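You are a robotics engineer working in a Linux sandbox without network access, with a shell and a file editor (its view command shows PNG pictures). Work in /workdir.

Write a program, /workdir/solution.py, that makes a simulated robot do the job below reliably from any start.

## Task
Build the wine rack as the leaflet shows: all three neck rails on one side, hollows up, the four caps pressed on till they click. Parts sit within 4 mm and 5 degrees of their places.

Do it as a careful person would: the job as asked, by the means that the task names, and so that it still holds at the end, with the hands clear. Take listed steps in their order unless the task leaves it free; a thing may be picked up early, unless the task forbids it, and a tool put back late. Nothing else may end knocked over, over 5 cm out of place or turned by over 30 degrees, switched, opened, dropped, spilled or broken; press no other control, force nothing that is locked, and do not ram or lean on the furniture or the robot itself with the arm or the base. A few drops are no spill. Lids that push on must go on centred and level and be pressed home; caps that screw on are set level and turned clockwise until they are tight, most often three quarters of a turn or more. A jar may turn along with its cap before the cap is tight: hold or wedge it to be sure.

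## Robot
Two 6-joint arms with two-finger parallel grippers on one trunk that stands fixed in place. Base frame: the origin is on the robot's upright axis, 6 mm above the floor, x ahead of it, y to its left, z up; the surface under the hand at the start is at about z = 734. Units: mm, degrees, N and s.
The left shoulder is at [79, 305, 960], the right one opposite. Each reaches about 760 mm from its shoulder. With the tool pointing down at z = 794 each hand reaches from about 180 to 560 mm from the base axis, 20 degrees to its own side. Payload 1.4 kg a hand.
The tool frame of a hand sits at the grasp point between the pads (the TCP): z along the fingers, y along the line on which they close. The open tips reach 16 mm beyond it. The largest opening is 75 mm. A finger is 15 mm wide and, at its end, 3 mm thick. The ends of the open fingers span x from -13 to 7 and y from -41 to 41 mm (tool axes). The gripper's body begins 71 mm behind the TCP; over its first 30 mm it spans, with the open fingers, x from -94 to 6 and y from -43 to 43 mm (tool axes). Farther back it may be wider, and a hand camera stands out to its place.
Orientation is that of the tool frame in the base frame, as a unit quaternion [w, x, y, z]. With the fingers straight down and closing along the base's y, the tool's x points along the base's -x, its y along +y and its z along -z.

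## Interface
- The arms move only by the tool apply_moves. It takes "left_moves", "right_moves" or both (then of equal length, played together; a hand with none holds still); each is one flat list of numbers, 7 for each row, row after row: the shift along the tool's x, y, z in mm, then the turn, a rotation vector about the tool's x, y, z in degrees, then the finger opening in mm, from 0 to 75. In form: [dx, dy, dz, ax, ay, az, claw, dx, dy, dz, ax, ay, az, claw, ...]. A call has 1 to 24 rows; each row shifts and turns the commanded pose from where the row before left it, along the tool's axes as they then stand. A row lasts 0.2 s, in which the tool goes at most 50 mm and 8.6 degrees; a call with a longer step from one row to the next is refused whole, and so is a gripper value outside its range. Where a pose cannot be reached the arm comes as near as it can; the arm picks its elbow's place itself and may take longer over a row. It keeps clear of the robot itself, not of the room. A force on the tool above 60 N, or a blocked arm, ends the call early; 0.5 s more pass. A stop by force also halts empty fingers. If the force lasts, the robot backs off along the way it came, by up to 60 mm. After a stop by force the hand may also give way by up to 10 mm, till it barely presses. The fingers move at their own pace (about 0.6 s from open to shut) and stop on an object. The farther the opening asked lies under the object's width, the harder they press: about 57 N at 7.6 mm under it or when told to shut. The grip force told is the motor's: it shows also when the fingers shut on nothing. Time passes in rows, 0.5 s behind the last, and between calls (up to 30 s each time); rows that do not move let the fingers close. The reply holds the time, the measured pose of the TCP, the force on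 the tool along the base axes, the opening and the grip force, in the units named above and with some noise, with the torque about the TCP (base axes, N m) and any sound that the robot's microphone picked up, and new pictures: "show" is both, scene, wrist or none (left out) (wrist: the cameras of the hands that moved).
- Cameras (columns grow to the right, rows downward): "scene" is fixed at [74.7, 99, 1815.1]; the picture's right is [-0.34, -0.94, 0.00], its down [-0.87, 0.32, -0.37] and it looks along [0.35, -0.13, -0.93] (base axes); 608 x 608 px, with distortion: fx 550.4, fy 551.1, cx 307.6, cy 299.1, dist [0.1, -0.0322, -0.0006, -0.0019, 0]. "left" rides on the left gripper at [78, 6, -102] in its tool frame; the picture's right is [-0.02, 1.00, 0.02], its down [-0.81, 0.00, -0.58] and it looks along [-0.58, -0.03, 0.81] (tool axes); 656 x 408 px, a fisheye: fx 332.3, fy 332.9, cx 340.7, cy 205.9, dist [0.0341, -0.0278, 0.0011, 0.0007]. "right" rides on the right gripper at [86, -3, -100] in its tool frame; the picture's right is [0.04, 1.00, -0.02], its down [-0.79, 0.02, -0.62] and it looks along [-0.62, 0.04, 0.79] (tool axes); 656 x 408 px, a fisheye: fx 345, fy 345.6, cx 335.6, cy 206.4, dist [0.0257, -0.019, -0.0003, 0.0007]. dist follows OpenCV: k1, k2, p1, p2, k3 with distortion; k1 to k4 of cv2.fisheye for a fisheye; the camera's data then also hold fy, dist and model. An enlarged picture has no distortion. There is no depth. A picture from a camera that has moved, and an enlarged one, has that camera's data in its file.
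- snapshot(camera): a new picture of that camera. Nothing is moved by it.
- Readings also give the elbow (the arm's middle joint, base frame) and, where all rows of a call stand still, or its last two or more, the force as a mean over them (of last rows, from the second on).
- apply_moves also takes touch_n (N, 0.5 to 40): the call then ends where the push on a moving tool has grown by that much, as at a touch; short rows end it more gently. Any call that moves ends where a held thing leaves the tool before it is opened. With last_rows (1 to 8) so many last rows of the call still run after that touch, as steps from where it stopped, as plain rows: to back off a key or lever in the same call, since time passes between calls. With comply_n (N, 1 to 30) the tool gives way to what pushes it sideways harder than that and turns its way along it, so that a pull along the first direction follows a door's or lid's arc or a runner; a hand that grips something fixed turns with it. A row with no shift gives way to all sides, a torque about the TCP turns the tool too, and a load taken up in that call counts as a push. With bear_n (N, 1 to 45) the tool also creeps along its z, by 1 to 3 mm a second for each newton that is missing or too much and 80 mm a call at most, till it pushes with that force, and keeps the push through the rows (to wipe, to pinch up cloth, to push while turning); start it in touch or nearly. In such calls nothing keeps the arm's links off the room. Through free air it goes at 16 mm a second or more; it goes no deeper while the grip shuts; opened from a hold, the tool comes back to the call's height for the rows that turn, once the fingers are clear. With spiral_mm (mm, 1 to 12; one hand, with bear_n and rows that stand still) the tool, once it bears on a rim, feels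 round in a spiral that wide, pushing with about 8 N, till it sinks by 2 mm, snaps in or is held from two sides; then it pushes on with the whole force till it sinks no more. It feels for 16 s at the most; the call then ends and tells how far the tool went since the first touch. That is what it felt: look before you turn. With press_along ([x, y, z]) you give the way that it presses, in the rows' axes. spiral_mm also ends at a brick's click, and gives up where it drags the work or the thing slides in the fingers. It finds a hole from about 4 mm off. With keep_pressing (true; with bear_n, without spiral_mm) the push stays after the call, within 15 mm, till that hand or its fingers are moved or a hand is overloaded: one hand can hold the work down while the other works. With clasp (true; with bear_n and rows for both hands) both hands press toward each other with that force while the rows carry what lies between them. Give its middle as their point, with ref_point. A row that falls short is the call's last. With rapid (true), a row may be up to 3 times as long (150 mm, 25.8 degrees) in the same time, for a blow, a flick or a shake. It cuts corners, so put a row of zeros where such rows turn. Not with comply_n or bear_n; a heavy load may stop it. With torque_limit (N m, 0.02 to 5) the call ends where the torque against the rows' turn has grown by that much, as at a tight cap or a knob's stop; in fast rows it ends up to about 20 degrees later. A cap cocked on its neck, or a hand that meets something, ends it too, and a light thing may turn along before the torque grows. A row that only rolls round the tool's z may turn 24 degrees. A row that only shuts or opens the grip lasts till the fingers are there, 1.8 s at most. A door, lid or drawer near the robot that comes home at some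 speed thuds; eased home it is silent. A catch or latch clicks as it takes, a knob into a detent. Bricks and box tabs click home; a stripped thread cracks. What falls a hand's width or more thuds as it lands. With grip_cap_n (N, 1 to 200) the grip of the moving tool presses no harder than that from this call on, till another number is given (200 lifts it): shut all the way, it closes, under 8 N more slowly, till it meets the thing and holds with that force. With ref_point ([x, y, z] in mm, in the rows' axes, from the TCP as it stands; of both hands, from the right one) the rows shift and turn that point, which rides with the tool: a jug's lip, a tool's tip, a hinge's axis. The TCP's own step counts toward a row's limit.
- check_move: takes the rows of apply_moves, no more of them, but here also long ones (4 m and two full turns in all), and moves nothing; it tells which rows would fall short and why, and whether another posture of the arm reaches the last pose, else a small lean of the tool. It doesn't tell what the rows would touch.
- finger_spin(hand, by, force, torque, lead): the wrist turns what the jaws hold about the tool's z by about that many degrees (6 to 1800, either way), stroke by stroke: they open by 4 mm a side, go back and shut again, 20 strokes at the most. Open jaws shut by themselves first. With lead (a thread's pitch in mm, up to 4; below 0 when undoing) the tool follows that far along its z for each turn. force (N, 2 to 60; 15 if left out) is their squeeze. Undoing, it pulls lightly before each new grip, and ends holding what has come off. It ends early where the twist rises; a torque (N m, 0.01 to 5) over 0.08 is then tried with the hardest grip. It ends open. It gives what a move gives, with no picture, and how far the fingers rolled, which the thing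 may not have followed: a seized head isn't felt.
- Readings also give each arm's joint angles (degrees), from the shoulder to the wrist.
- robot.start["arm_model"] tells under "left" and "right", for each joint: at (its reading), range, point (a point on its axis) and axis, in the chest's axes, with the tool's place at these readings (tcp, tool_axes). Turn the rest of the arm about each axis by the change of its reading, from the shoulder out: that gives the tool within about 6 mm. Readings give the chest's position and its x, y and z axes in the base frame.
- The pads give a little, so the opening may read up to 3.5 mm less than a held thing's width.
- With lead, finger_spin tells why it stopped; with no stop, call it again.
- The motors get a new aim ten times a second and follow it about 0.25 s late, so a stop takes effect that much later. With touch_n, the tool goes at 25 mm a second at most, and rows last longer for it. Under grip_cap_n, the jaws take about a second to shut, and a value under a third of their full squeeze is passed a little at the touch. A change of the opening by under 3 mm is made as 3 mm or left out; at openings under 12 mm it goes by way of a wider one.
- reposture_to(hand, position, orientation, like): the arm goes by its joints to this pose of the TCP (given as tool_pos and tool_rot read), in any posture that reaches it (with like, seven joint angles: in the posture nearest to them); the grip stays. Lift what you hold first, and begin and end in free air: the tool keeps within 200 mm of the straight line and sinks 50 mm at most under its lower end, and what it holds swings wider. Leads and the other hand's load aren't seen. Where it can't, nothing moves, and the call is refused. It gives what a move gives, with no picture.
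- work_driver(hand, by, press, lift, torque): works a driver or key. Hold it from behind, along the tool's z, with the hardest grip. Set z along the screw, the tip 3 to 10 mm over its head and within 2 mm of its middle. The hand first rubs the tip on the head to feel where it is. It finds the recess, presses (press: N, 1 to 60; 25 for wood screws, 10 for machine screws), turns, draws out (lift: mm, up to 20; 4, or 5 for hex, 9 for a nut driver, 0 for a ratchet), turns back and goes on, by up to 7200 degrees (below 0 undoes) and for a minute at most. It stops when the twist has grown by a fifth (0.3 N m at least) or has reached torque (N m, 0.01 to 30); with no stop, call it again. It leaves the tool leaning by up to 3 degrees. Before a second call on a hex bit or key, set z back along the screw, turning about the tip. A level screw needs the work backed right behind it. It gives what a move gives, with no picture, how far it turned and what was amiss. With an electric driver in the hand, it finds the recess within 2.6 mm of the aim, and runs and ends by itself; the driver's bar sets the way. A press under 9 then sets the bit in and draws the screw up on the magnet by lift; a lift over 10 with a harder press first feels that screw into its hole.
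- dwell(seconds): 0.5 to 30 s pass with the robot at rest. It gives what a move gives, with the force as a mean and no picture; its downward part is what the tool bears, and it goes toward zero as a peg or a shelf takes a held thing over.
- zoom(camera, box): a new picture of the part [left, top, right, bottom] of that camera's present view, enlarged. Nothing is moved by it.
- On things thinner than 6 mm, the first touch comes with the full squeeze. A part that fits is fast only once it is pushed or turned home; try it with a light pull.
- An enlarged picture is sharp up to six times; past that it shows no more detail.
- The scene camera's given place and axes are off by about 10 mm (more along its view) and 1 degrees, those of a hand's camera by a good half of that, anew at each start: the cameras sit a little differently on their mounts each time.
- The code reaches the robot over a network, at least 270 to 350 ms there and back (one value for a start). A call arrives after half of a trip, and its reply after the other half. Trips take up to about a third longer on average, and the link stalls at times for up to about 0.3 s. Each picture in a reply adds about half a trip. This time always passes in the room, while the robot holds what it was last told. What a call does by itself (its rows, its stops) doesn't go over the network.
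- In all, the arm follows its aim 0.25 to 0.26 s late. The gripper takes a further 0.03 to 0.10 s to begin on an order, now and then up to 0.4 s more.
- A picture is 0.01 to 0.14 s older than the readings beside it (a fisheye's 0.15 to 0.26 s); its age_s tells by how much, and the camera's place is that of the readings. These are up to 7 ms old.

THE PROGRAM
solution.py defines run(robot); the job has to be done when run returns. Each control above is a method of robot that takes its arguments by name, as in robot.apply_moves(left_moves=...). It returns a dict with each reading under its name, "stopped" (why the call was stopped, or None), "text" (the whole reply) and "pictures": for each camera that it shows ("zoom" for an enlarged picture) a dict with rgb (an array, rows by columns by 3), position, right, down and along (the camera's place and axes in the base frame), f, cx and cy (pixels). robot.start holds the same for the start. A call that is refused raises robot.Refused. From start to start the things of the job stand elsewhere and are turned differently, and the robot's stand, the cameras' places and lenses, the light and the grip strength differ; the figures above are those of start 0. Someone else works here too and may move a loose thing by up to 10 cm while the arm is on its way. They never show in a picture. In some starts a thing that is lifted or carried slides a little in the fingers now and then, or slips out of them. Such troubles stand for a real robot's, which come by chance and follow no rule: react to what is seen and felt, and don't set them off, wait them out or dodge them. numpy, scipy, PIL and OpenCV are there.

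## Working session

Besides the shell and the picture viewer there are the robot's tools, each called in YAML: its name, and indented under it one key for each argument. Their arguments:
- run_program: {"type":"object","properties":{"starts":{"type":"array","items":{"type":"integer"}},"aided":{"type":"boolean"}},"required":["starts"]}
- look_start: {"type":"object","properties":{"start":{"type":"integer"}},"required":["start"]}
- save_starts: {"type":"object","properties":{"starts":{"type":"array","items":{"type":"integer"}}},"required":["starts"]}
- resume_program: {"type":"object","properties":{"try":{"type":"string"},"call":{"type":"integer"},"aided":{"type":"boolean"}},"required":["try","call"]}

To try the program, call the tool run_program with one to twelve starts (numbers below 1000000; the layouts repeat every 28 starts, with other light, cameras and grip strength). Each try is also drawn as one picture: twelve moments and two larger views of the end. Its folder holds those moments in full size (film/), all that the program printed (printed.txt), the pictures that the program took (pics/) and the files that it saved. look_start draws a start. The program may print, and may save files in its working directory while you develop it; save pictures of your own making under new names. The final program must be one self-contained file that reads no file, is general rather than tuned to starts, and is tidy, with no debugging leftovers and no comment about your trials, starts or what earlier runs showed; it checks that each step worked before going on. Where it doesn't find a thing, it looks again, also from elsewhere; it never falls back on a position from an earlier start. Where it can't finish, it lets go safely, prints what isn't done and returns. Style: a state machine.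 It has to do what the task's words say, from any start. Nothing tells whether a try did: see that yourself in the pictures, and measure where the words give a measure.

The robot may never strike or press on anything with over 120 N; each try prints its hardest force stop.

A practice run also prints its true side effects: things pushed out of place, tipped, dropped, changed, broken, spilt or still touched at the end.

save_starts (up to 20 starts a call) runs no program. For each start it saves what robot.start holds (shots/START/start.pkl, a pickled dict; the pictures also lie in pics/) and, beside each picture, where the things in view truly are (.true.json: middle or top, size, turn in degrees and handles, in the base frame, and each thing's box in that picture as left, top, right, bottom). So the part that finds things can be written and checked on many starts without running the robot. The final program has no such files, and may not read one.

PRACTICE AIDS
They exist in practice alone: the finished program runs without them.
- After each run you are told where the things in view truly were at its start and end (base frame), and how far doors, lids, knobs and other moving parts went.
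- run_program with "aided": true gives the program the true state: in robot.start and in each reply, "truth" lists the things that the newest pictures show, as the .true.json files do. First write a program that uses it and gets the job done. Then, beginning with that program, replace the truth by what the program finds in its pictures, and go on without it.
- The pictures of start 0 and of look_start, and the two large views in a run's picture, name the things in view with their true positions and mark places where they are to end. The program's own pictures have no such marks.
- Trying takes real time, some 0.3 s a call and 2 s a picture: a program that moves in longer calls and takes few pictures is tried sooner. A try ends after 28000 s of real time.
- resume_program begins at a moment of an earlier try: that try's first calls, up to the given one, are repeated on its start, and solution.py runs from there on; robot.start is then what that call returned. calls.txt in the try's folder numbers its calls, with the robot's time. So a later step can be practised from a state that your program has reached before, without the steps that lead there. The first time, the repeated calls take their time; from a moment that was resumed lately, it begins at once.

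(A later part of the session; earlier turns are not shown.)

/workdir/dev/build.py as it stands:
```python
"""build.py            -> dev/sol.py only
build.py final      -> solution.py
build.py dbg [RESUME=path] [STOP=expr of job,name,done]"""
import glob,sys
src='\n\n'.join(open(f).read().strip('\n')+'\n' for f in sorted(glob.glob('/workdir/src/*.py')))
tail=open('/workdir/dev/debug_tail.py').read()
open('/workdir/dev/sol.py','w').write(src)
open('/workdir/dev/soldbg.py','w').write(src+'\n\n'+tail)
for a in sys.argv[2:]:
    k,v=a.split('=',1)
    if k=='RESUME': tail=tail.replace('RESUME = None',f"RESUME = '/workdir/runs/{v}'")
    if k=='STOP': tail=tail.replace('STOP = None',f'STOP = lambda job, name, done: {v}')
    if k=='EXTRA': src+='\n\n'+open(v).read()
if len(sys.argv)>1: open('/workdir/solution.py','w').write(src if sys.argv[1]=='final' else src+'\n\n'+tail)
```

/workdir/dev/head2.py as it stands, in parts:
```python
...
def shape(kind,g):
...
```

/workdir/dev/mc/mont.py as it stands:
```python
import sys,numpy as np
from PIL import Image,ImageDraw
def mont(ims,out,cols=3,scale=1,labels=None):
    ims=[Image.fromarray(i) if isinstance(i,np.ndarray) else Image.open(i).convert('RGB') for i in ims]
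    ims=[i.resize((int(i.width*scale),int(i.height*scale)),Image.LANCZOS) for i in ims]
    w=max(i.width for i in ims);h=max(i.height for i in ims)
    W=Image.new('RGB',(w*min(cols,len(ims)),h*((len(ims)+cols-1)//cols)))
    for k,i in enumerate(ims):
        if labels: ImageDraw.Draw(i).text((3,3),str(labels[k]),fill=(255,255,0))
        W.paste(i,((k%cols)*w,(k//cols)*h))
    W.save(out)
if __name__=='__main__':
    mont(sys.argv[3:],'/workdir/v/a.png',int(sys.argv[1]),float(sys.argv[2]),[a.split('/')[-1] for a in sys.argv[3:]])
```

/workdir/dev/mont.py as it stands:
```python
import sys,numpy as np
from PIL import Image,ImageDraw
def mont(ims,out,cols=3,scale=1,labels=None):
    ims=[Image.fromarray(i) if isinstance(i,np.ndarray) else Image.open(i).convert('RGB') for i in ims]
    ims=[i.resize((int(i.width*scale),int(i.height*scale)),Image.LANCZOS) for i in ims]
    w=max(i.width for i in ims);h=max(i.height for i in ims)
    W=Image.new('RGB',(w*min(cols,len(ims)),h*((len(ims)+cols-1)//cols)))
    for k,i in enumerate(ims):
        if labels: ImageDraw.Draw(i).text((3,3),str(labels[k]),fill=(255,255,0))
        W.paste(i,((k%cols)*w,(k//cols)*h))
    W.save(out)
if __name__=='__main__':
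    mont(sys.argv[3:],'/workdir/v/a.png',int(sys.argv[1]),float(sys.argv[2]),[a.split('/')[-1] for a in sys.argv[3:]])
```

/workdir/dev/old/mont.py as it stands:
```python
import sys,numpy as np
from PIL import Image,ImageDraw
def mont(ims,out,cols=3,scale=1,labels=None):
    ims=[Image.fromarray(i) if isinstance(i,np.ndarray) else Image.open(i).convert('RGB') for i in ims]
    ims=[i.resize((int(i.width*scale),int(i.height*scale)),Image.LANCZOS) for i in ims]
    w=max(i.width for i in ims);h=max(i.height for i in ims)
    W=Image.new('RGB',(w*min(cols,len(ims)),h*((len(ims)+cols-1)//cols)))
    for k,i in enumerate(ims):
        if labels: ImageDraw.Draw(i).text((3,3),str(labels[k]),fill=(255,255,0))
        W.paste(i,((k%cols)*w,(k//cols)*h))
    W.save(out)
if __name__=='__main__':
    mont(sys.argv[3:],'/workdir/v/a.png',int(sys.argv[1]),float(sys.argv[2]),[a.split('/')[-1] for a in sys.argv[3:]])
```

run_program:
  starts: [344,343,336,337,311,312,314,318,319,322,295,297]

```text
start 344: the program ran to its end; ended at 2523 s after 1042 calls; force stops 0; side effects: none; picture: runs/050_start344/film.png
truly, at the start (base frame, mm): wine rack base middle [465.0, 35.0, 778.0], turned 72.0 degrees; neck rail middle [398.0, 382.0, 756.0], turned 70.0 degrees; bottle rail middle [573.0, 328.0, 756.0], turned -103.0 degrees; rack upright middle [430.0, -175.0, 813.0], turned 135.0 degrees; rack upright middle [408.0, -243.0, 813.0], turned 124.0 degrees; rack upright middle [398.0, -283.0, 813.0], turned 6.0 degrees; rack upright middle [420.0, -353.0, 813.0], turned 110.0 degrees; neck rail middle [705.0, 360.0, 756.0], turned -105.0 degrees; bottle rail middle [625.0, 302.0, 756.0], turned -110.0 degrees; rack upright middle [478.0, -184.0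, 813.0], turned -93.0 degrees; rack upright middle [475.0, -222.0, 813.0], turned -139.0 degrees; rack upright middle [465.0, -290.0, 813.0], turned -110.0 degrees; rack upright middle [449.0, -375.0, 813.0], turned -81.0 degrees; neck rail middle [437.0, 358.0, 756.0], turned 70.0 degrees; bottle rail middle [498.0, 349.0, 756.0], turned 72.0 degrees; side tie middle [283.0, -165.0, 744.0], turned -93.0 degrees
truly, at the end (base frame, mm): wine rack base middle [400.0, 24.0, 778.0], turned 105.0 degrees; neck rail middle [480.0, 44.0, 992.0], turned -75.0 degrees; bottle rail middle [319.0, 2.0, 992.0], turned -75.0 degrees; rack upright middle [349.0, -110.0, 859.0], turned 156.0 degrees; rack upright middle [451.0, 158.0, 859.0], turned 39.0 degrees; rack upright middle [510.0, -68.0, 859.0], turned 166.0 degrees; neck rail middle [481.0, 45.0, 883.0], turned 105.0 degrees; bottle rail middle [320.0, 3.0, 883.0], turned 105.0 degrees; rack upright middle [510.0, -68.0, 968.0], turned -88.0 degrees; rack upright middle [451.0, 158.0, 968.0], turned -108.0 degrees; neck rail middle [481.0, 45.0, 775.0], turned -75.0 degrees; bottle rail middle [319.0, 3.0, 775.0], turned -75.0 degrees; side tie middle [371.0, 136.0, 1016.0], turned 15.0 degrees; side tie middle [429.0, -89.0, 1016.0], turned -165.0 degrees; end cap middle [510.0, -68.0, 1034.0], turned -137.0 degrees; end cap middle [451.0, 158.0, 1034.0], turned 170.0 degrees
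Trouble: the base is not where it was.
Trouble: the bottle rail or the rack does not show where it should.
The rack is built.

start 343: the program ran to its end; ended at 2221 s after 920 calls; force stops 0; side effects: none; picture: runs/050_start343/film.png
truly, at the start (base frame, mm): wine rack base middle [518.0, -16.0, 779.0], turned -99.0 degrees; neck rail middle [606.0, 265.0, 757.0], turned 85.0 degrees; bottle rail middle [406.0, 261.0, 757.0], turned 87.0 degrees; rack upright middle [459.0, -223.0, 813.0], turned 126.0 degrees; rack upright middle [441.0, -258.0, 813.0], turned 168.0 degrees; rack upright middle [414.0, -312.0, 813.0], turned -86.0 degrees; rack upright middle [405.0, -362.0, 813.0], turned -148.0 degrees; neck rail middle [488.0, 323.0, 757.0], turned -105.0 degrees; bottle rail middle [663.0, 257.0, 757.0], turned -91.0 degrees; rack upright middle [516.0, -245.0, 813.0], turned -110.0 degrees; rack upright middle [484.0, -272.0, 813.0], turned -23.0 degrees; rack upright middle [452.0, -351.0, 813.0], turned 42.0 degrees; rack upright middle [432.0, -385.0, 813.0], turned 132.0 degrees; neck rail middle [528.0, 285.0, 757.0], turned 70.0 degrees; bottle rail middle [724.0, 115.0, 757.0], turned -124.0 degrees; side tie middle [294.0, -155.0, 746.0], turned -106.0 degrees
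truly, at the end (base frame, mm): wine rack base middle [434.0, -15.0, 779.0], turned -70.0 degrees; neck rail middle [511.0, 12.0, 986.0], turned -71.0 degrees; bottle rail middle [358.0, -42.0, 776.0], turned 110.0 degrees; rack upright middle [396.0, -149.0, 858.0], turned 155.0 degrees; rack upright middle [473.0, 119.0, 858.0], turned -164.0 degrees; rack upright middle [548.0, -94.0, 858.0], turned -51.0 degrees; rack upright middle [320.0, 65.0, 858.0], turned -53.0 degrees; neck rail middle [511.0, 13.0, 881.0], turned 109.0 degrees; bottle rail middle [357.0, -42.0, 986.0], turned 109.0 degrees; rack upright middle [320.0, 65.0, 963.0], turned -61.0 degrees; rack upright middle [548.0, -94.0, 963.0], turned 7.0 degrees; rack upright middle [395.0, -149.0, 963.0], turned 79.0 degrees; rack upright middle [473.0, 119.0, 963.0], turned -169.0 degrees; neck rail middle [511.0, 12.0, 776.0], turned -70.0 degrees; bottle rail middle [358.0, -42.0, 881.0], turned -71.0 degrees; side tie middle [471.0, -122.0, 1009.0], turned -161.0 degrees
The rack is built.

start 336: the program ran to its end; ended at 2167 s after 897 calls; force stops 0; side effects: none; picture: runs/050_start336/film.png
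truly, at the start (base frame, mm): wine rack base middle [449.0, -85.0, 769.0], turned 171.0 degrees; neck rail middle [327.0, 251.0, 750.0], turned 79.0 degrees; bottle rail middle [525.0, 303.0, 750.0], turned -109.0 degrees; rack upright middle [361.0, -239.0, 801.0], turned -77.0 degrees; rack upright middle [336.0, -273.0, 801.0], turned -86.0 degrees; rack upright middle [312.0, -302.0, 801.0], turned 180.0 degrees; rack upright middle [288.0, -358.0, 801.0], turned 76.0 degrees; neck rail middle [419.0, 295.0, 750.0], turned -114.0 degrees; bottle rail middle [455.0, 265.0, 750.0], turned 66.0 degrees; rack upright middle [400.0, -264.0, 801.0], turned 81.0 degrees; rack upright middle [379.0, -312.0, 801.0], turned 131.0 degrees; rack upright middle [367.0, -349.0, 801.0], turned 162.0 degrees; rack upright middle [348.0, -384.0, 801.0], turned 164.0 degrees; neck rail middle [561.0, 239.0, 750.0], turned 76.0 degrees; bottle rail middle [595.0, 126.0, 750.0], turned -105.0 degrees; side tie middle [201.0, -264.0, 739.0], turned -105.0 degrees
truly, at the end (base frame, mm): wine rack base middle [367.0, -29.0, 769.0], turned 145.0 degrees; neck rail middle [410.0, 33.0, 766.0], turned 145.0 degrees; bottle rail middle [323.0, -90.0, 962.0], turned 145.0 degrees; rack upright middle [409.0, -151.0, 843.0], turned -80.0 degrees; rack upright middle [496.0, -28.0, 843.0], turned -105.0 degrees; rack upright middle [237.0, -29.0, 843.0], turned 131.0 degrees; neck rail middle [410.0, 33.0, 962.0], turned 144.0 degrees; bottle rail middle [323.0, -90.0, 766.0], turned -35.0 degrees; rack upright middle [409.0, -151.0, 940.0], turned 110.0 degrees; rack upright middle [496.0, -28.0, 940.0], turned 151.0 degrees; rack upright middle [324.0, 94.0, 940.0], turned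 -108.0 degrees; rack upright middle [237.0, -29.0, 940.0], turned -127.0 degrees; neck rail middle [410.0, 33.0, 864.0], turned -35.0 degrees; bottle rail middle [323.0, -90.0, 864.0], turned 145.0 degrees; side tie middle [452.0, -90.0, 984.0], turned -125.0 degrees; side tie middle [280.0, 32.0, 984.0], turned -125.0 degrees
Trouble: stopped in row 5 (left hand): the held thing left the tool; the commanded pose is now the measured one.
Trouble: stopped in row 7 (left hand): the held thing left the tool; the commanded pose is now the measured one.
Trouble: the bottle rail or the rack does not show where it should.
The rack is built.

start 337: the program ran to its end; ended at 1844 s after 708 calls; force stops 0; side effects: none; picture: runs/050_start337/film.png
truly, at the start (base frame, mm): wine rack base middle [611.0, 2.0, 783.0], turned -168.0 degrees; neck rail middle [216.0, 456.0, 763.0], turned -80.0 degrees; bottle rail middle [544.0, 390.0, 763.0], turned -85.0 degrees; rack upright middle [353.0, -178.0, 816.0], turned 172.0 degrees; rack upright middle [363.0, -260.0, 816.0], turned -17.0 degrees; rack upright middle [391.0, -280.0, 816.0], turned -90.0 degrees; rack upright middle [401.0, -338.0, 816.0], turned 118.0 degrees; neck rail middle [421.0, 199.0, 763.0], turned -18.0 degrees; bottle rail middle [369.0, 379.0, 763.0], turned -91.0 degrees; rack upright middle [410.0, -192.0, 816.0], turned -103.0 degrees; rack upright middle [438.0, -214.0, 816.0], turned 86.0 degrees; rack upright middle [437.0, -280.0, 816.0], turned 152.0 degrees; rack upright middle [457.0, -314.0, 816.0], turned -26.0 degrees; neck rail middle [458.0, 357.0, 763.0], turned 96.0 degrees; bottle rail middle [499.0, 387.0, 763.0], turned -82.0 degrees; side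 tie middle [220.0, -184.0, 752.0], turned 88.0 degrees
truly, at the end (base frame, mm): wine rack base middle [363.0, 57.0, 783.0], turned 168.0 degrees; neck rail middle [347.0, -19.0, 881.0], turned 167.0 degrees; bottle rail middle [380.0, 134.0, 780.0], turned -13.0 degrees; rack upright middle [240.0, 5.0, 859.0], turned -146.0 degrees; rack upright middle [487.0, 110.0, 859.0], turned 38.0 degrees; rack upright middle [274.0, 157.0, 859.0], turned -31.0 degrees; rack upright middle [453.0, -42.0, 859.0], turned 136.0 degrees; neck rail middle [346.0, -19.0, 780.0], turned -12.0 degrees; bottle rail middle [380.0, 134.0, 881.0], turned 168.0 degrees; rack upright middle [273.0, 157.0, 960.0], turned -18.0 degrees; rack upright middle [453.0, -42.0, 960.0], turned 92.0 degrees; rack upright middle [487.0, 110.0, 960.0], turned -162.0 degrees; rack upright middle [240.0, 5.0, 960.0], turned 41.0 degrees; neck rail middle [464.0, 472.0, 763.0], turned -30.0 degrees; bottle rail middle [466.0, 443.0, 763.0], turned 149.0 degrees; side tie middle [220.0, -184.0, 752.0], turned 88.0 degrees
Trouble: stopped in row 8 (left hand): the held thing left the tool; the commanded pose is now the measured one.
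Trouble: the neck rail cannot be fetched.
Trouble: the bottle rail cannot be fetched.
Trouble: the neck rail cannot be fetched.
Trouble: the bottle rail cannot be fetched.
Trouble: the bottle rail cannot be fetched.
Trouble: the neck rail cannot be fetched.
Trouble: the bottle rail cannot be fetched.
Trouble: the neck rail cannot be fetched.
Not fitted: 1 x neck rail, 1 x bottle rail, 2 x side tie, 4 x cap.

start 311: the program ran to its end; ended at 1795 s after 752 calls; force stops 0; side effects: none; picture: runs/050_start311/film.png
truly, at the start (base frame, mm): wine rack base middle [399.0, 99.0, 769.0], turned 86.0 degrees; neck rail middle [540.0, 396.0, 749.0], turned -86.0 degrees; bottle rail middle [318.0, 395.0, 749.0], turned -95.0 degrees; rack upright middle [449.0, -105.0, 801.0], turned 99.0 degrees; rack upright middle [469.0, -206.0, 801.0], turned -171.0 degrees; rack upright middle [495.0, -248.0, 801.0], turned -61.0 degrees; rack upright middle [511.0, -285.0, 801.0], turned 78.0 degrees; neck rail middle [440.0, 461.0, 749.0], turned -91.0 degrees; bottle rail middle [495.0, 453.0, 749.0], turned -86.0 degrees; rack upright middle [506.0, -103.0, 801.0], turned -146.0 degrees; rack upright middle [524.0, -185.0, 801.0], turned -80.0 degrees; rack upright middle [552.0, -230.0, 801.0], turned 167.0 degrees; rack upright middle [568.0, -263.0, 801.0], turned -142.0 degrees; neck rail middle [367.0, 398.0, 749.0], turned -95.0 degrees; bottle rail middle [231.0, 416.0, 749.0], turned -88.0 degrees; side tie middle [335.0, -190.0, 738.0], turned 25.0 degrees
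truly, at the end (base frame, mm): wine rack base middle [359.0, 91.0, 769.0], turned 125.0 degrees; neck rail middle [422.0, 134.0, 865.0], turned -55.0 degrees; bottle rail middle [296.0, 48.0, 766.0], turned 125.0 degrees; rack upright middle [361.0, 222.0, 843.0], turned 131.0 degrees; rack upright middle [357.0, -40.0, 843.0], turned -137.0 degrees; rack upright middle [482.0, 46.0, 843.0], turned -40.0 degrees; rack upright middle [235.0, 135.0, 843.0], turned 146.0 degrees; neck rail middle [421.0, 134.0, 964.0], turned 125.0 degrees; bottle rail middle [296.0, 48.0, 865.0], turned 125.0 degrees; rack upright middle [236.0, 135.0, 942.0], turned -108.0 degrees; rack upright middle [357.0, -41.0, 942.0], turned -49.0 degrees; rack upright middle [482.0, 46.0, 942.0], turned -146.0 degrees; rack upright middle [361.0, 222.0, 942.0], turned -74.0 degrees; neck rail middle [422.0, 134.0, 766.0], turned 125.0 degrees; bottle rail middle [296.0, 47.0, 964.0], turned 124.0 degrees; side tie middle [419.0, 3.0, 986.0], turned 34.0 degrees
The rack is built.

start 312: the program ran to its end; ended at 2050 s after 836 calls; force stops 0; side effects: none; picture: runs/050_start312/film.png
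truly, at the start (base frame, mm): wine rack base middle [421.0, 178.0, 773.0], turned -4.0 degrees; neck rail middle [314.0, 458.0, 751.0], turned -101.0 degrees; bottle rail middle [510.0, 455.0, 751.0], turned -102.0 degrees; rack upright middle [473.0, -35.0, 807.0], turned -32.0 degrees; rack upright middle [480.0, -77.0, 807.0], turned 158.0 degrees; rack upright middle [448.0, -135.0, 807.0], turned -48.0 degrees; rack upright middle [439.0, -214.0, 807.0], turned 141.0 degrees; neck rail middle [392.0, 481.0, 751.0], turned -103.0 degrees; bottle rail middle [577.0, 446.0, 751.0], turned -90.0 degrees; rack upright middle [546.0, -61.0, 807.0], turned -101.0 degrees; rack upright middle [541.0, -98.0, 807.0], turned -37.0 degrees; rack upright middle [511.0, -187.0, 807.0], turned 108.0 degrees; rack upright middle [508.0, -243.0, 807.0], turned 8.0 degrees; neck rail middle [461.0, 441.0, 751.0], turned -100.0 degrees; bottle rail middle [656.0, 555.0, 751.0], turned 81.0 degrees; side tie middle [357.0, 25.0, 740.0], turned -177.0 degrees
truly, at the end (base frame, mm): wine rack base middle [396.0, 168.0, 773.0], turned -51.0 degrees; neck rail middle [333.0, 118.0, 980.0], turned 129.0 degrees; bottle rail middle [460.0, 219.0, 770.0], turned 129.0 degrees; rack upright middle [530.0, 130.0, 852.0], turned -27.0 degrees; rack upright middle [262.0, 207.0, 852.0], turned -152.0 degrees; rack upright middle [389.0, 308.0, 852.0], turned 1.0 degrees; rack upright middle [404.0, 29.0, 852.0], turned 167.0 degrees; neck rail middle [333.0, 118.0, 770.0], turned 129.0 degrees; bottle rail middle [459.0, 219.0, 980.0], turned 129.0 degrees; rack upright middle [388.0, 307.0, 957.0], turned -33.0 degrees; rack upright middle [530.0, 130.0, 957.0], turned -21.0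 degrees; rack upright middle [404.0, 30.0, 957.0], turned 138.0 degrees; rack upright middle [262.0, 206.0, 957.0], turned 70.0 degrees; neck rail middle [333.0, 118.0, 875.0], turned 129.0 degrees; bottle rail middle [460.0, 219.0, 875.0], turned -51.0 degrees; side tie middle [325.0, 257.0, 1004.0], turned -141.0 degrees
The rack is built.

start 314: the program ran to its end; ended at 1890 s after 768 calls; force stops 0; side effects: none; picture: runs/050_start314/film.png
truly, at the start (base frame, mm): wine rack base middle [470.0, -3.0, 780.0], turned -11.0 degrees; neck rail middle [570.0, 337.0, 761.0], turned -89.0 degrees; bottle rail middle [301.0, 263.0, 761.0], turned 87.0 degrees; rack upright middle [490.0, -220.0, 811.0], turned 133.0 degrees; rack upright middle [491.0, -267.0, 811.0], turned 29.0 degrees; rack upright middle [528.0, -345.0, 811.0], turned -147.0 degrees; rack upright middle [553.0, -364.0, 811.0], turned 168.0 degrees; neck rail middle [413.0, 353.0, 761.0], turned -89.0 degrees; bottle rail middle [356.0, 315.0, 761.0], turned 85.0 degrees; rack upright middle [541.0, -217.0, 811.0], turned 27.0 degrees; rack upright middle [551.0, -276.0, 811.0], turned 105.0 degrees; rack upright middle [561.0, -320.0, 811.0], turned 25.0 degrees; rack upright middle [606.0, -332.0, 811.0], turned -167.0 degrees; neck rail middle [626.0, 315.0, 761.0], turned 87.0 degrees; bottle rail middle [499.0, 330.0, 761.0], turned -97.0 degrees; side tie middle [276.0, -207.0, 750.0], turned -100.0 degrees
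truly, at the end (base frame, mm): wine rack base middle [384.0, -22.0, 780.0], turned -42.0 degrees; neck rail middle [433.0, 33.0, 873.0], turned 138.0 degrees; bottle rail middle [335.0, -78.0, 777.0], turned 138.0 degrees; rack upright middle [412.0, -146.0, 852.0], turned 45.0 degrees; rack upright middle [257.0, -9.0, 852.0], turned -65.0 degrees; neck rail middle [432.0, 33.0, 969.0], turned 138.0 degrees; bottle rail middle [335.0, -78.0, 873.0], turned -42.0 degrees; rack upright middle [258.0, -9.0, 948.0], turned 70.0 degrees; rack upright middle [355.0, 101.0, 948.0], turned 157.0 degrees; rack upright middle [412.0, -146.0, 948.0], turned 54.0 degrees; rack upright middle [510.0, -36.0, 948.0], turned -109.0 degrees; neck rail middle [432.0, 33.0, 777.0], turned 138.0 degrees; bottle rail middle [335.0, -78.0, 969.0], turned 138.0 degrees; side tie middle [461.0, -91.0, 990.0], turned -132.0 degrees; side tie middle [306.0, 46.0, 990.0], turned 48.0 degrees; end cap middle [412.0, -146.0, 1007.0], turned 12.0 degrees
The rack is built.

start 318: the program ran to its end; ended at 2033 s after 819 calls; force stops 0; side effects: none; picture: runs/050_start318/film.png
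truly, at the start (base frame, mm): wine rack base middle [387.0, 30.0, 771.0], turned -106.0 degrees; neck rail middle [317.0, 394.0, 750.0], turned -113.0 degrees; bottle rail middle [361.0, 365.0, 750.0], turned -110.0 degrees; rack upright middle [351.0, -198.0, 805.0], turned 100.0 degrees; rack upright middle [333.0, -254.0, 805.0], turned 100.0 degrees; rack upright middle [336.0, -292.0, 805.0], turned 58.0 degrees; rack upright middle [343.0, -347.0, 805.0], turned -56.0 degrees; neck rail middle [461.0, 343.0, 750.0], turned -110.0 degrees; bottle rail middle [528.0, 291.0, 750.0], turned -105.0 degrees; rack upright middle [398.0, -182.0, 805.0], turned -170.0 degrees; rack upright middle [388.0, -229.0, 805.0], turned 107.0 degrees; rack upright middle [384.0, -290.0, 805.0], turned 70.0 degrees; rack upright middle [401.0, -346.0, 805.0], turned -80.0 degrees; neck rail middle [406.0, 341.0, 750.0], turned -107.0 degrees; bottle rail middle [583.0, 283.0, 750.0], turned -103.0 degrees; side tie middle [218.0, 63.0, 739.0], turned -102.0 degrees
truly, at the end (base frame, mm): wine rack base middle [345.0, 23.0, 771.0], turned -68.0 degrees; neck rail middle [420.0, 52.0, 977.0], turned 112.0 degrees; bottle rail middle [270.0, -7.0, 768.0], turned 112.0 degrees; rack upright middle [378.0, 157.0, 849.0], turned 130.0 degrees; rack upright middle [228.0, 98.0, 849.0], turned 106.0 degrees; rack upright middle [312.0, -111.0, 849.0], turned 90.0 degrees; rack upright middle [461.0, -52.0, 849.0], turned -25.0 degrees; neck rail middle [420.0, 53.0, 872.0], turned 112.0 degrees; bottle rail middle [270.0, -7.0, 872.0], turned 112.0 degrees; rack upright middle [462.0, -52.0, 954.0], turned -141.0 degrees; rack upright middle [378.0, 157.0, 954.0], turned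 148.0 degrees; rack upright middle [229.0, 98.0, 954.0], turned 131.0 degrees; rack upright middle [312.0, -111.0, 954.0], turned -35.0 degrees; neck rail middle [420.0, 52.0, 768.0], turned 112.0 degrees; bottle rail middle [271.0, -7.0, 977.0], turned 112.0 degrees; side tie middle [303.0, 127.0, 1000.0], turned -158.0 degrees
The rack is built.

start 319: the program ran to its end; ended at 1915 s after 787 calls; force stops 0; side effects: none; picture: runs/050_start319/film.png
truly, at the start (base frame, mm): wine rack base middle [433.0, 196.0, 786.0], turned -158.0 degrees; neck rail middle [200.0, 490.0, 766.0], turned -84.0 degrees; bottle rail middle [420.0, 474.0, 766.0], turned -99.0 degrees; rack upright middle [556.0, -13.0, 819.0], turned 46.0 degrees; rack upright middle [533.0, -83.0, 819.0], turned 150.0 degrees; rack upright middle [507.0, -137.0, 819.0], turned -148.0 degrees; rack upright middle [507.0, -182.0, 819.0], turned -109.0 degrees; neck rail middle [539.0, 533.0, 766.0], turned 90.0 degrees; bottle rail middle [259.0, 453.0, 766.0], turned -81.0 degrees; rack upright middle [606.0, -52.0, 819.0], turned 143.0 degrees; rack upright middle [581.0, -101.0, 819.0], turned 29.0 degrees; rack upright middle [554.0, -141.0, 819.0], turned 154.0 degrees; rack upright middle [550.0, -178.0, 819.0], turned -98.0 degrees; neck rail middle [358.0, 501.0, 766.0], turned -88.0 degrees; bottle rail middle [490.0, 484.0, 766.0], turned 88.0 degrees; side tie middle [291.0, -89.0, 755.0], turned -83.0 degrees
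truly, at the end (base frame, mm): wine rack base middle [373.0, 146.0, 786.0], turned 153.0 degrees; neck rail middle [338.0, 77.0, 784.0], turned 153.0 degrees; bottle rail middle [408.0, 216.0, 784.0], turned 153.0 degrees; rack upright middle [505.0, 168.0, 862.0], turned 67.0 degrees; rack upright middle [311.0, 265.0, 862.0], turned -129.0 degrees; rack upright middle [436.0, 28.0, 862.0], turned -115.0 degrees; rack upright middle [242.0, 126.0, 862.0], turned -51.0 degrees; neck rail middle [339.0, 77.0, 985.0], turned -27.0 degrees; bottle rail middle [408.0, 216.0, 885.0], turned 154.0 degrees; rack upright middle [311.0, 265.0, 963.0], turned -163.0 degrees; rack upright middle [436.0, 28.0, 963.0], turned 51.0 degrees; rack upright middle [505.0, 167.0, 963.0], turned -153.0 degrees; rack upright middle [242.0, 126.0, 963.0], turned -49.0 degrees; neck rail middle [339.0, 77.0, 885.0], turned 153.0 degrees; bottle rail middle [409.0, 216.0, 985.0], turned -27.0 degrees; side tie middle [277.0, 195.0, 1008.0], turned -116.0 degrees
The rack is built.

start 322: the program ran to its end; ended at 2378 s after 985 calls; force stops 0; side effects: none; picture: runs/050_start322/film.png
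truly, at the start (base frame, mm): wine rack base middle [398.0, 307.0, 780.0], turned -94.0 degrees; neck rail middle [453.0, 629.0, 759.0], turned 91.0 degrees; bottle rail middle [281.0, 615.0, 759.0], turned -80.0 degrees; rack upright middle [419.0, 9.0, 813.0], turned 26.0 degrees; rack upright middle [453.0, -29.0, 813.0], turned -10.0 degrees; rack upright middle [468.0, -68.0, 813.0], turned 67.0 degrees; rack upright middle [480.0, -123.0, 813.0], turned 176.0 degrees; neck rail middle [210.0, 605.0, 759.0], turned -83.0 degrees; bottle rail middle [408.0, 592.0, 759.0], turned -89.0 degrees; rack upright middle [473.0, 61.0, 813.0], turned -26.0 degrees; rack upright middle [500.0, -15.0, 813.0], turned 159.0 degrees; rack upright middle [522.0, -44.0, 813.0], turned -116.0 degrees; rack upright middle [567.0, -96.0, 813.0], turned 166.0 degrees; neck rail middle [346.0, 605.0, 759.0], turned -83.0 degrees; bottle rail middle [155.0, 552.0, 759.0], turned -88.0 degrees; side tie middle [223.0, 47.0, 748.0], turned -81.0 degrees
truly, at the end (base frame, mm): wine rack base middle [339.0, 209.0, 780.0], turned -66.0 degrees; neck rail middle [412.0, 241.0, 880.0], turned -66.0 degrees; bottle rail middle [267.0, 177.0, 880.0], turned 114.0 degrees; rack upright middle [222.0, 278.0, 857.0], turned 41.0 degrees; rack upright middle [367.0, 342.0, 857.0], turned 49.0 degrees; rack upright middle [456.0, 139.0, 857.0], turned 91.0 degrees; rack upright middle [312.0, 75.0, 857.0], turned -143.0 degrees; neck rail middle [412.0, 241.0, 982.0], turned 114.0 degrees; bottle rail middle [267.0, 177.0, 777.0], turned 114.0 degrees; rack upright middle [222.0, 279.0, 960.0], turned -3.0 degrees; rack upright middle [367.0, 342.0, 960.0], turned -154.0 degrees; rack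 upright middle [456.0, 139.0, 960.0], turned -115.0 degrees; rack upright middle [312.0, 76.0, 960.0], turned -157.0 degrees; neck rail middle [412.0, 240.0, 777.0], turned 114.0 degrees; bottle rail middle [267.0, 177.0, 982.0], turned -66.0 degrees; side tie middle [384.0, 108.0, 1005.0], turned -156.0 degrees
Trouble: stopped in row 7 (left hand): the held thing left the tool; the commanded pose is now the measured one.
Trouble: stopped in row 8 (left hand): the held thing left the tool; the commanded pose is now the measured one.
Trouble: stopped in row 4 (left hand): the held thing left the tool; the commanded pose is now the measured one.
The rack is built.

start 295: the program ran to its end; ended at 1893 s after 799 calls; force stops 0; side effects: none; picture: runs/050_start295/film.png
truly, at the start (base frame, mm): wine rack base middle [427.0, 40.0, 774.0], turned 83.0 degrees; neck rail middle [604.0, 400.0, 752.0], turned -79.0 degrees; bottle rail middle [472.0, 404.0, 752.0], turned -95.0 degrees; rack upright middle [470.0, -166.0, 809.0], turned 147.0 degrees; rack upright middle [492.0, -197.0, 809.0], turned -163.0 degrees; rack upright middle [476.0, -249.0, 809.0], turned 155.0 degrees; rack upright middle [463.0, -319.0, 809.0], turned -102.0 degrees; neck rail middle [340.0, 377.0, 752.0], turned -94.0 degrees; bottle rail middle [535.0, 377.0, 752.0], turned -91.0 degrees; rack upright middle [530.0, -150.0, 809.0], turned -109.0 degrees; rack upright middle [533.0, -198.0, 809.0], turned 33.0 degrees; rack upright middle [543.0, -296.0, 809.0], turned 79.0 degrees; rack upright middle [537.0, -354.0, 809.0], turned -155.0 degrees; neck rail middle [421.0, 385.0, 752.0], turned -99.0 degrees; bottle rail middle [286.0, 406.0, 752.0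], turned -99.0 degrees; side tie middle [349.0, -217.0, 740.0], turned 60.0 degrees
truly, at the end (base frame, mm): wine rack base middle [362.0, 57.0, 774.0], turned 99.0 degrees; neck rail middle [444.0, 71.0, 879.0], turned -81.0 degrees; bottle rail middle [279.0, 42.0, 988.0], turned 99.0 degrees; rack upright middle [425.0, 186.0, 855.0], turned -156.0 degrees; rack upright middle [464.0, -45.0, 855.0], turned -122.0 degrees; rack upright middle [260.0, 158.0, 855.0], turned -150.0 degrees; rack upright middle [298.0, -73.0, 855.0], turned -47.0 degrees; neck rail middle [444.0, 70.0, 771.0], turned 100.0 degrees; bottle rail middle [279.0, 43.0, 879.0], turned 99.0 degrees; rack upright middle [425.0, 186.0, 964.0], turned -70.0 degrees; rack upright middle [463.0, -45.0, 964.0], turned 54.0 degrees; rack upright middle [260.0, 158.0, 964.0], turned 150.0 degrees; rack upright middle [299.0, -73.0, 964.0], turned -101.0 degrees; neck rail middle [444.0, 70.0, 988.0], turned 99.0 degrees; bottle rail middle [279.0, 43.0, 771.0], turned 99.0 degrees; side tie middle [343.0, 172.0, 1012.0], turned 10.0 degrees
The rack is built.

start 297: the program ran to its end; ended at 1828 s after 775 calls; force stops 0; side effects: none; picture: runs/050_start297/film.png
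truly, at the start (base frame, mm): wine rack base middle [396.0, 225.0, 773.0], turned -92.0 degrees; neck rail middle [199.0, 464.0, 753.0], turned -79.0 degrees; bottle rail middle [362.0, 506.0, 753.0], turned -90.0 degrees; rack upright middle [437.0, 33.0, 806.0], turned 152.0 degrees; rack upright middle [426.0, -17.0, 806.0], turned -117.0 degrees; rack upright middle [407.0, -70.0, 806.0], turned -1.0 degrees; rack upright middle [414.0, -128.0, 806.0], turned -160.0 degrees; neck rail middle [506.0, 545.0, 753.0], turned 104.0 degrees; bottle rail middle [433.0, 545.0, 753.0], turned -76.0 degrees; rack upright middle [488.0, 1.0, 806.0], turned -49.0 degrees; rack upright middle [470.0, -69.0, 806.0], turned -73.0 degrees; rack upright middle [472.0, -122.0, 806.0], turned 156.0 degrees; rack upright middle [447.0, -162.0, 806.0], turned 124.0 degrees; neck rail middle [319.0, 498.0, 753.0], turned -87.0 degrees; bottle rail middle [254.0, 519.0, 753.0], turned -82.0 degrees; side tie middle [291.0, -136.0, 743.0], turned -100.0 degrees
truly, at the end (base frame, mm): wine rack base middle [356.0, 178.0, 773.0], turned -62.0 degrees; neck rail middle [424.0, 214.0, 870.0], turned 118.0 degrees; bottle rail middle [288.0, 142.0, 969.0], turned 118.0 degrees; rack upright middle [373.0, 308.0, 848.0], turned -172.0 degrees; rack upright middle [474.0, 120.0, 848.0], turned -80.0 degrees; rack upright middle [238.0, 236.0, 848.0], turned 46.0 degrees; rack upright middle [339.0, 48.0, 848.0], turned -121.0 degrees; neck rail middle [423.0, 214.0, 771.0], turned -62.0 degrees; bottle rail middle [289.0, 142.0, 870.0], turned 118.0 degrees; rack upright middle [473.0, 120.0, 947.0], turned -34.0 degrees; rack upright middle [373.0, 307.0, 947.0], turned -21.0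 degrees; rack upright middle [339.0, 48.0, 947.0], turned -173.0 degrees; rack upright middle [238.0, 236.0, 947.0], turned 177.0 degrees; neck rail middle [423.0, 213.0, 969.0], turned 118.0 degrees; bottle rail middle [289.0, 142.0, 771.0], turned 118.0 degrees; side tie middle [305.0, 271.0, 991.0], turned 28.0 degrees
The rack is built.
```

```bash
cd /workdir/dev; cat ends.py; python ends.py 050; python - <<'E'
import glob,numpy as np
from PIL import Image
from mont import mont
fs=sorted(glob.glob('/workdir/runs/050_start337/pics/*.png'),key=lambda f:int(f.split('/')[-1].split('_')[0]));print(len(fs),[f.split('/')[-1][:-4] for f in fs[-22:]])
E
grep -n "left the tool" ../runs/050_start337/calls.txt | cut -c1-200; sed -n '640,645p' ../runs/050_start337/calls.txt | cut -c1-160
```

```text
"""ends.py PREFIX: last scene frame of each run, cropped -> /workdir/v/a.png"""
import sys,glob,numpy as np,cv2
from PIL import Image
from mont import mont
ims,names=[],[]
for d in sorted(glob.glob(f'/workdir/runs/{sys.argv[1]}*')):
    f=sorted(glob.glob(d+'/film/*'))
    f=[x for x in f if 'end' not in x][-1]
    im=np.array(Image.open(f).convert('RGB'));h,w=im.shape[:2]
    im=(255*(im/max(120,np.percentile(im,99.5))).clip(0,1)**.8).astype(np.uint8)
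    ims.append(cv2.resize(im[int(h*.12):int(h*.80),int(w*.16):int(w*.84)],(480,480),interpolation=cv2.INTER_CUBIC));names.append(d.split('start')[1])
mont(ims,'/workdir/v/a.png',4,1,names)
147 ['660_right', '664_right', '669_right', '675_right', '681_right', '687_right', '692_right', '696_right', '700_right', '706_right', '711_right', '714_right', '719_right', '723_right', '734_left', '738_left', '743_left', '748_left', '753_left', '759_left', '764_left', '769_left']
640 1666.8 s apply_moves
641 1668.9 s apply_moves
642 1670.4 s apply_moves
643 1672.4 s apply_moves
644 1674.1 s apply_moves
645 1675.4 s apply_moves
```

View /workdir/v/a.png

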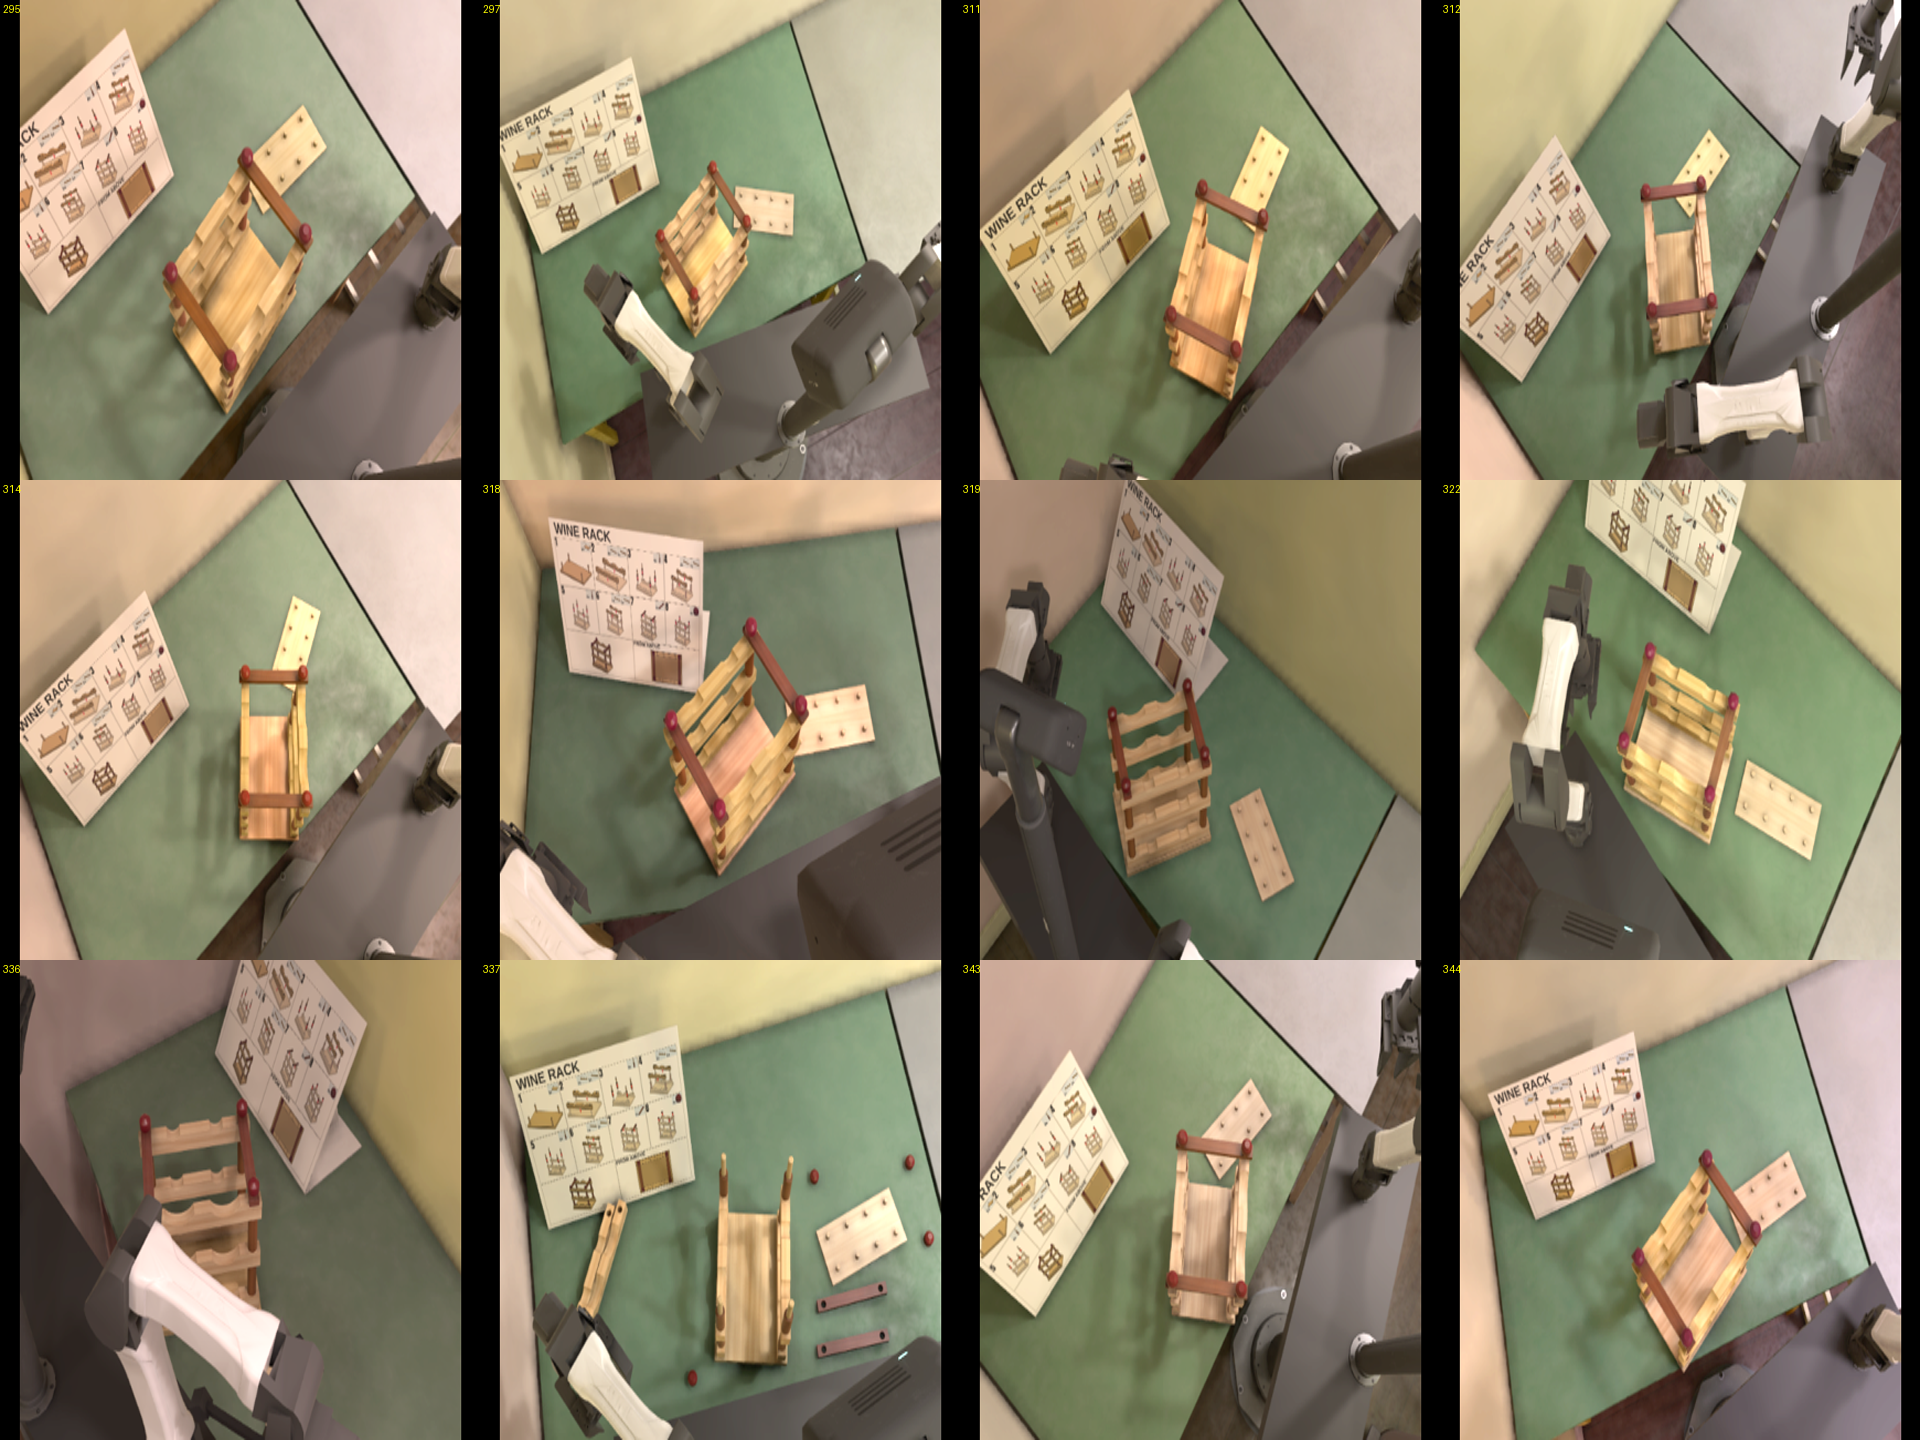

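```bash
cd /workdir/dev; python - <<'E'
import glob,numpy as np,cv2
from PIL import Image
from mont import mont
f=[x for x in sorted(glob.glob('/workdir/runs/050_start337/film/*')) if 'end' not in x];ims=[]
for x in f[1:9]:
    im=np.array(Image.open(x).convert('RGB'));h,w=im.shape[:2]
    ims.append(cv2.resize(im[int(h*.25):int(h*.80),int(w*.16):int(w*.71)],(300,300),interpolation=cv2.INTER_CUBIC))
mont(ims,'/workdir/v/a.png',4,1,[x.split('/')[-1][:-4] for x in f[1:9]])
E
```

```text
(no output)
```

View /workdir/v/a.png

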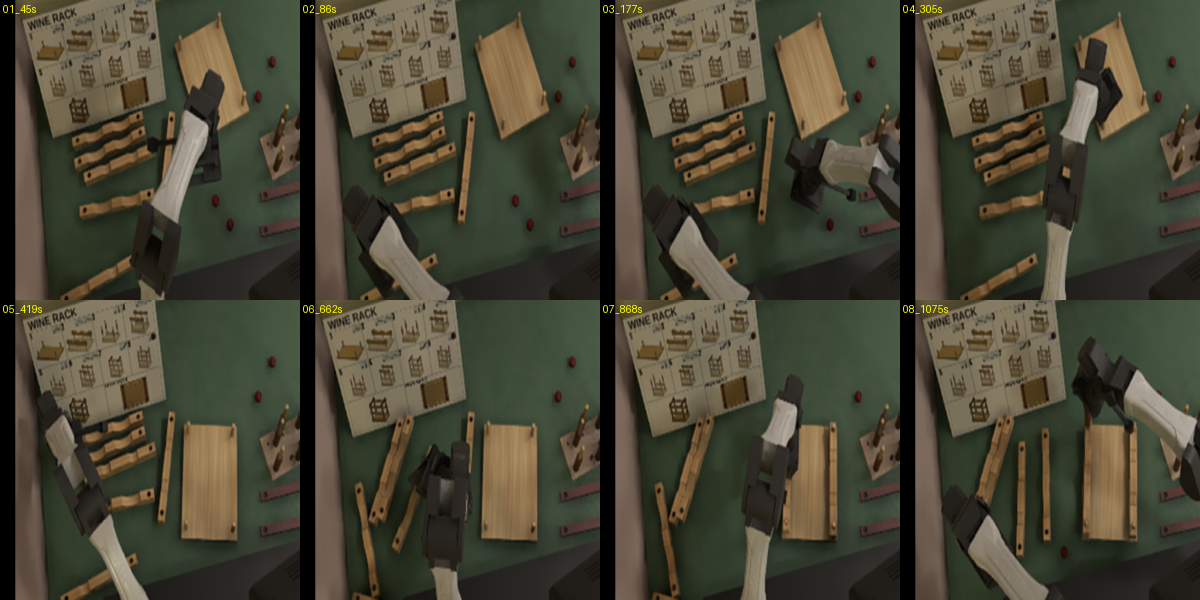

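```bash
cd /workdir/dev; awk '$2>=419 && !a {print; a=1} $2>=662 && !b {print; b=1}' ../runs/050_start337/calls.txt; python - <<'E'
import glob,numpy as np,cv2
from PIL import Image
from mont import mont
fs=sorted(glob.glob('/workdir/runs/050_start337/pics/*left.png'),key=lambda f:int(f.split('/')[-1].split('_')[0]))
fs=[f for f in fs if 165<=int(f.split('/')[-1].split('_')[0])<=285][:24]
mont([cv2.resize((255*(np.array(Image.open(f).convert('RGB'))/200).clip(0,1)**.8).astype(np.uint8),(262,163),interpolation=cv2.INTER_AREA) for f in fs],'/workdir/v/a.png',6,1,[f.split('/')[-1][:3] for f in fs])
E
```

```text
146 419.5 s apply_moves
218 662.3 s apply_moves
```

View /workdir/v/a.png

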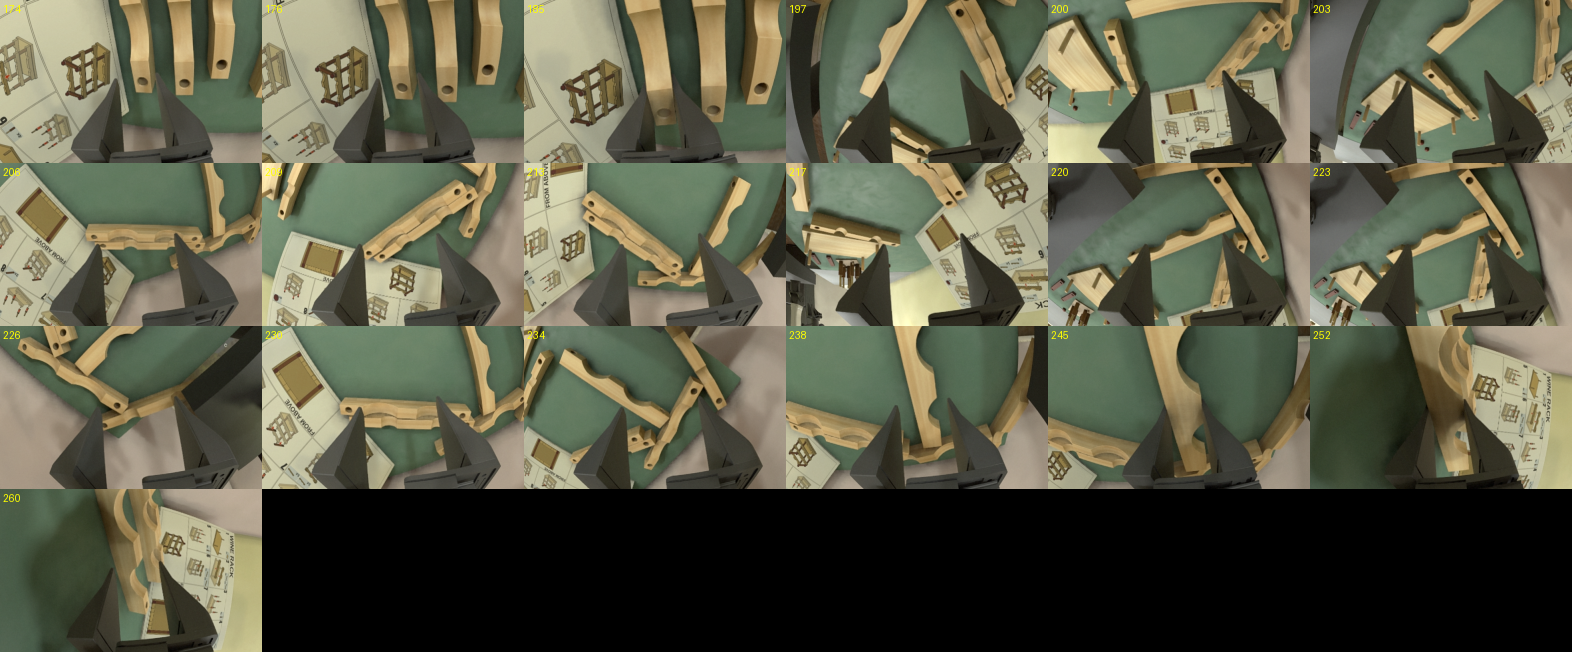

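```bash
cd /workdir; grep -n "STOP" dev/build.py dev/*tail*.py | cut -c1-200; sed -n '146,180p' runs/050_start337/calls.txt | awk '{printf "%s:%s ", $1,$2}'
```

```text
dev/build.py:3:build.py dbg [RESUME=path] [STOP=expr of job,name,done]"""
dev/build.py:12:    if k=='STOP': tail=tail.replace('STOP = None',f'STOP = lambda job, name, done: {v}')
dev/debug_tail.py:4:STOP = None
dev/debug_tail.py:66:        if STOP and STOP(job, name, done): raise _Stop
dev/debug_tail.py:84:    except _Stop: print('STOPPED')
146:419.5 147:421.5 148:423.2 149:424.5 150:429.8 151:433.6 152:437.2 153:439.6 154:441.0 155:442.6 156:444.9 157:447.9 158:450.6 159:452.6 160:453.9 161:457.8 162:461.2 163:462.4 164:467.1 165:468.4 166:473.6 167:477.7 168:479.0 169:482.6 170:485.3 171:486.6 172:490.4 173:493.3 174:494.6 175:498.8 176:502.2 177:505.4 178:506.7 179:511.6 180:515.2 
```

```bash
cd /workdir; python dev/build.py dbg 'STOP=name=="stand_up" or done>=1'
```

```text
(no output)
```

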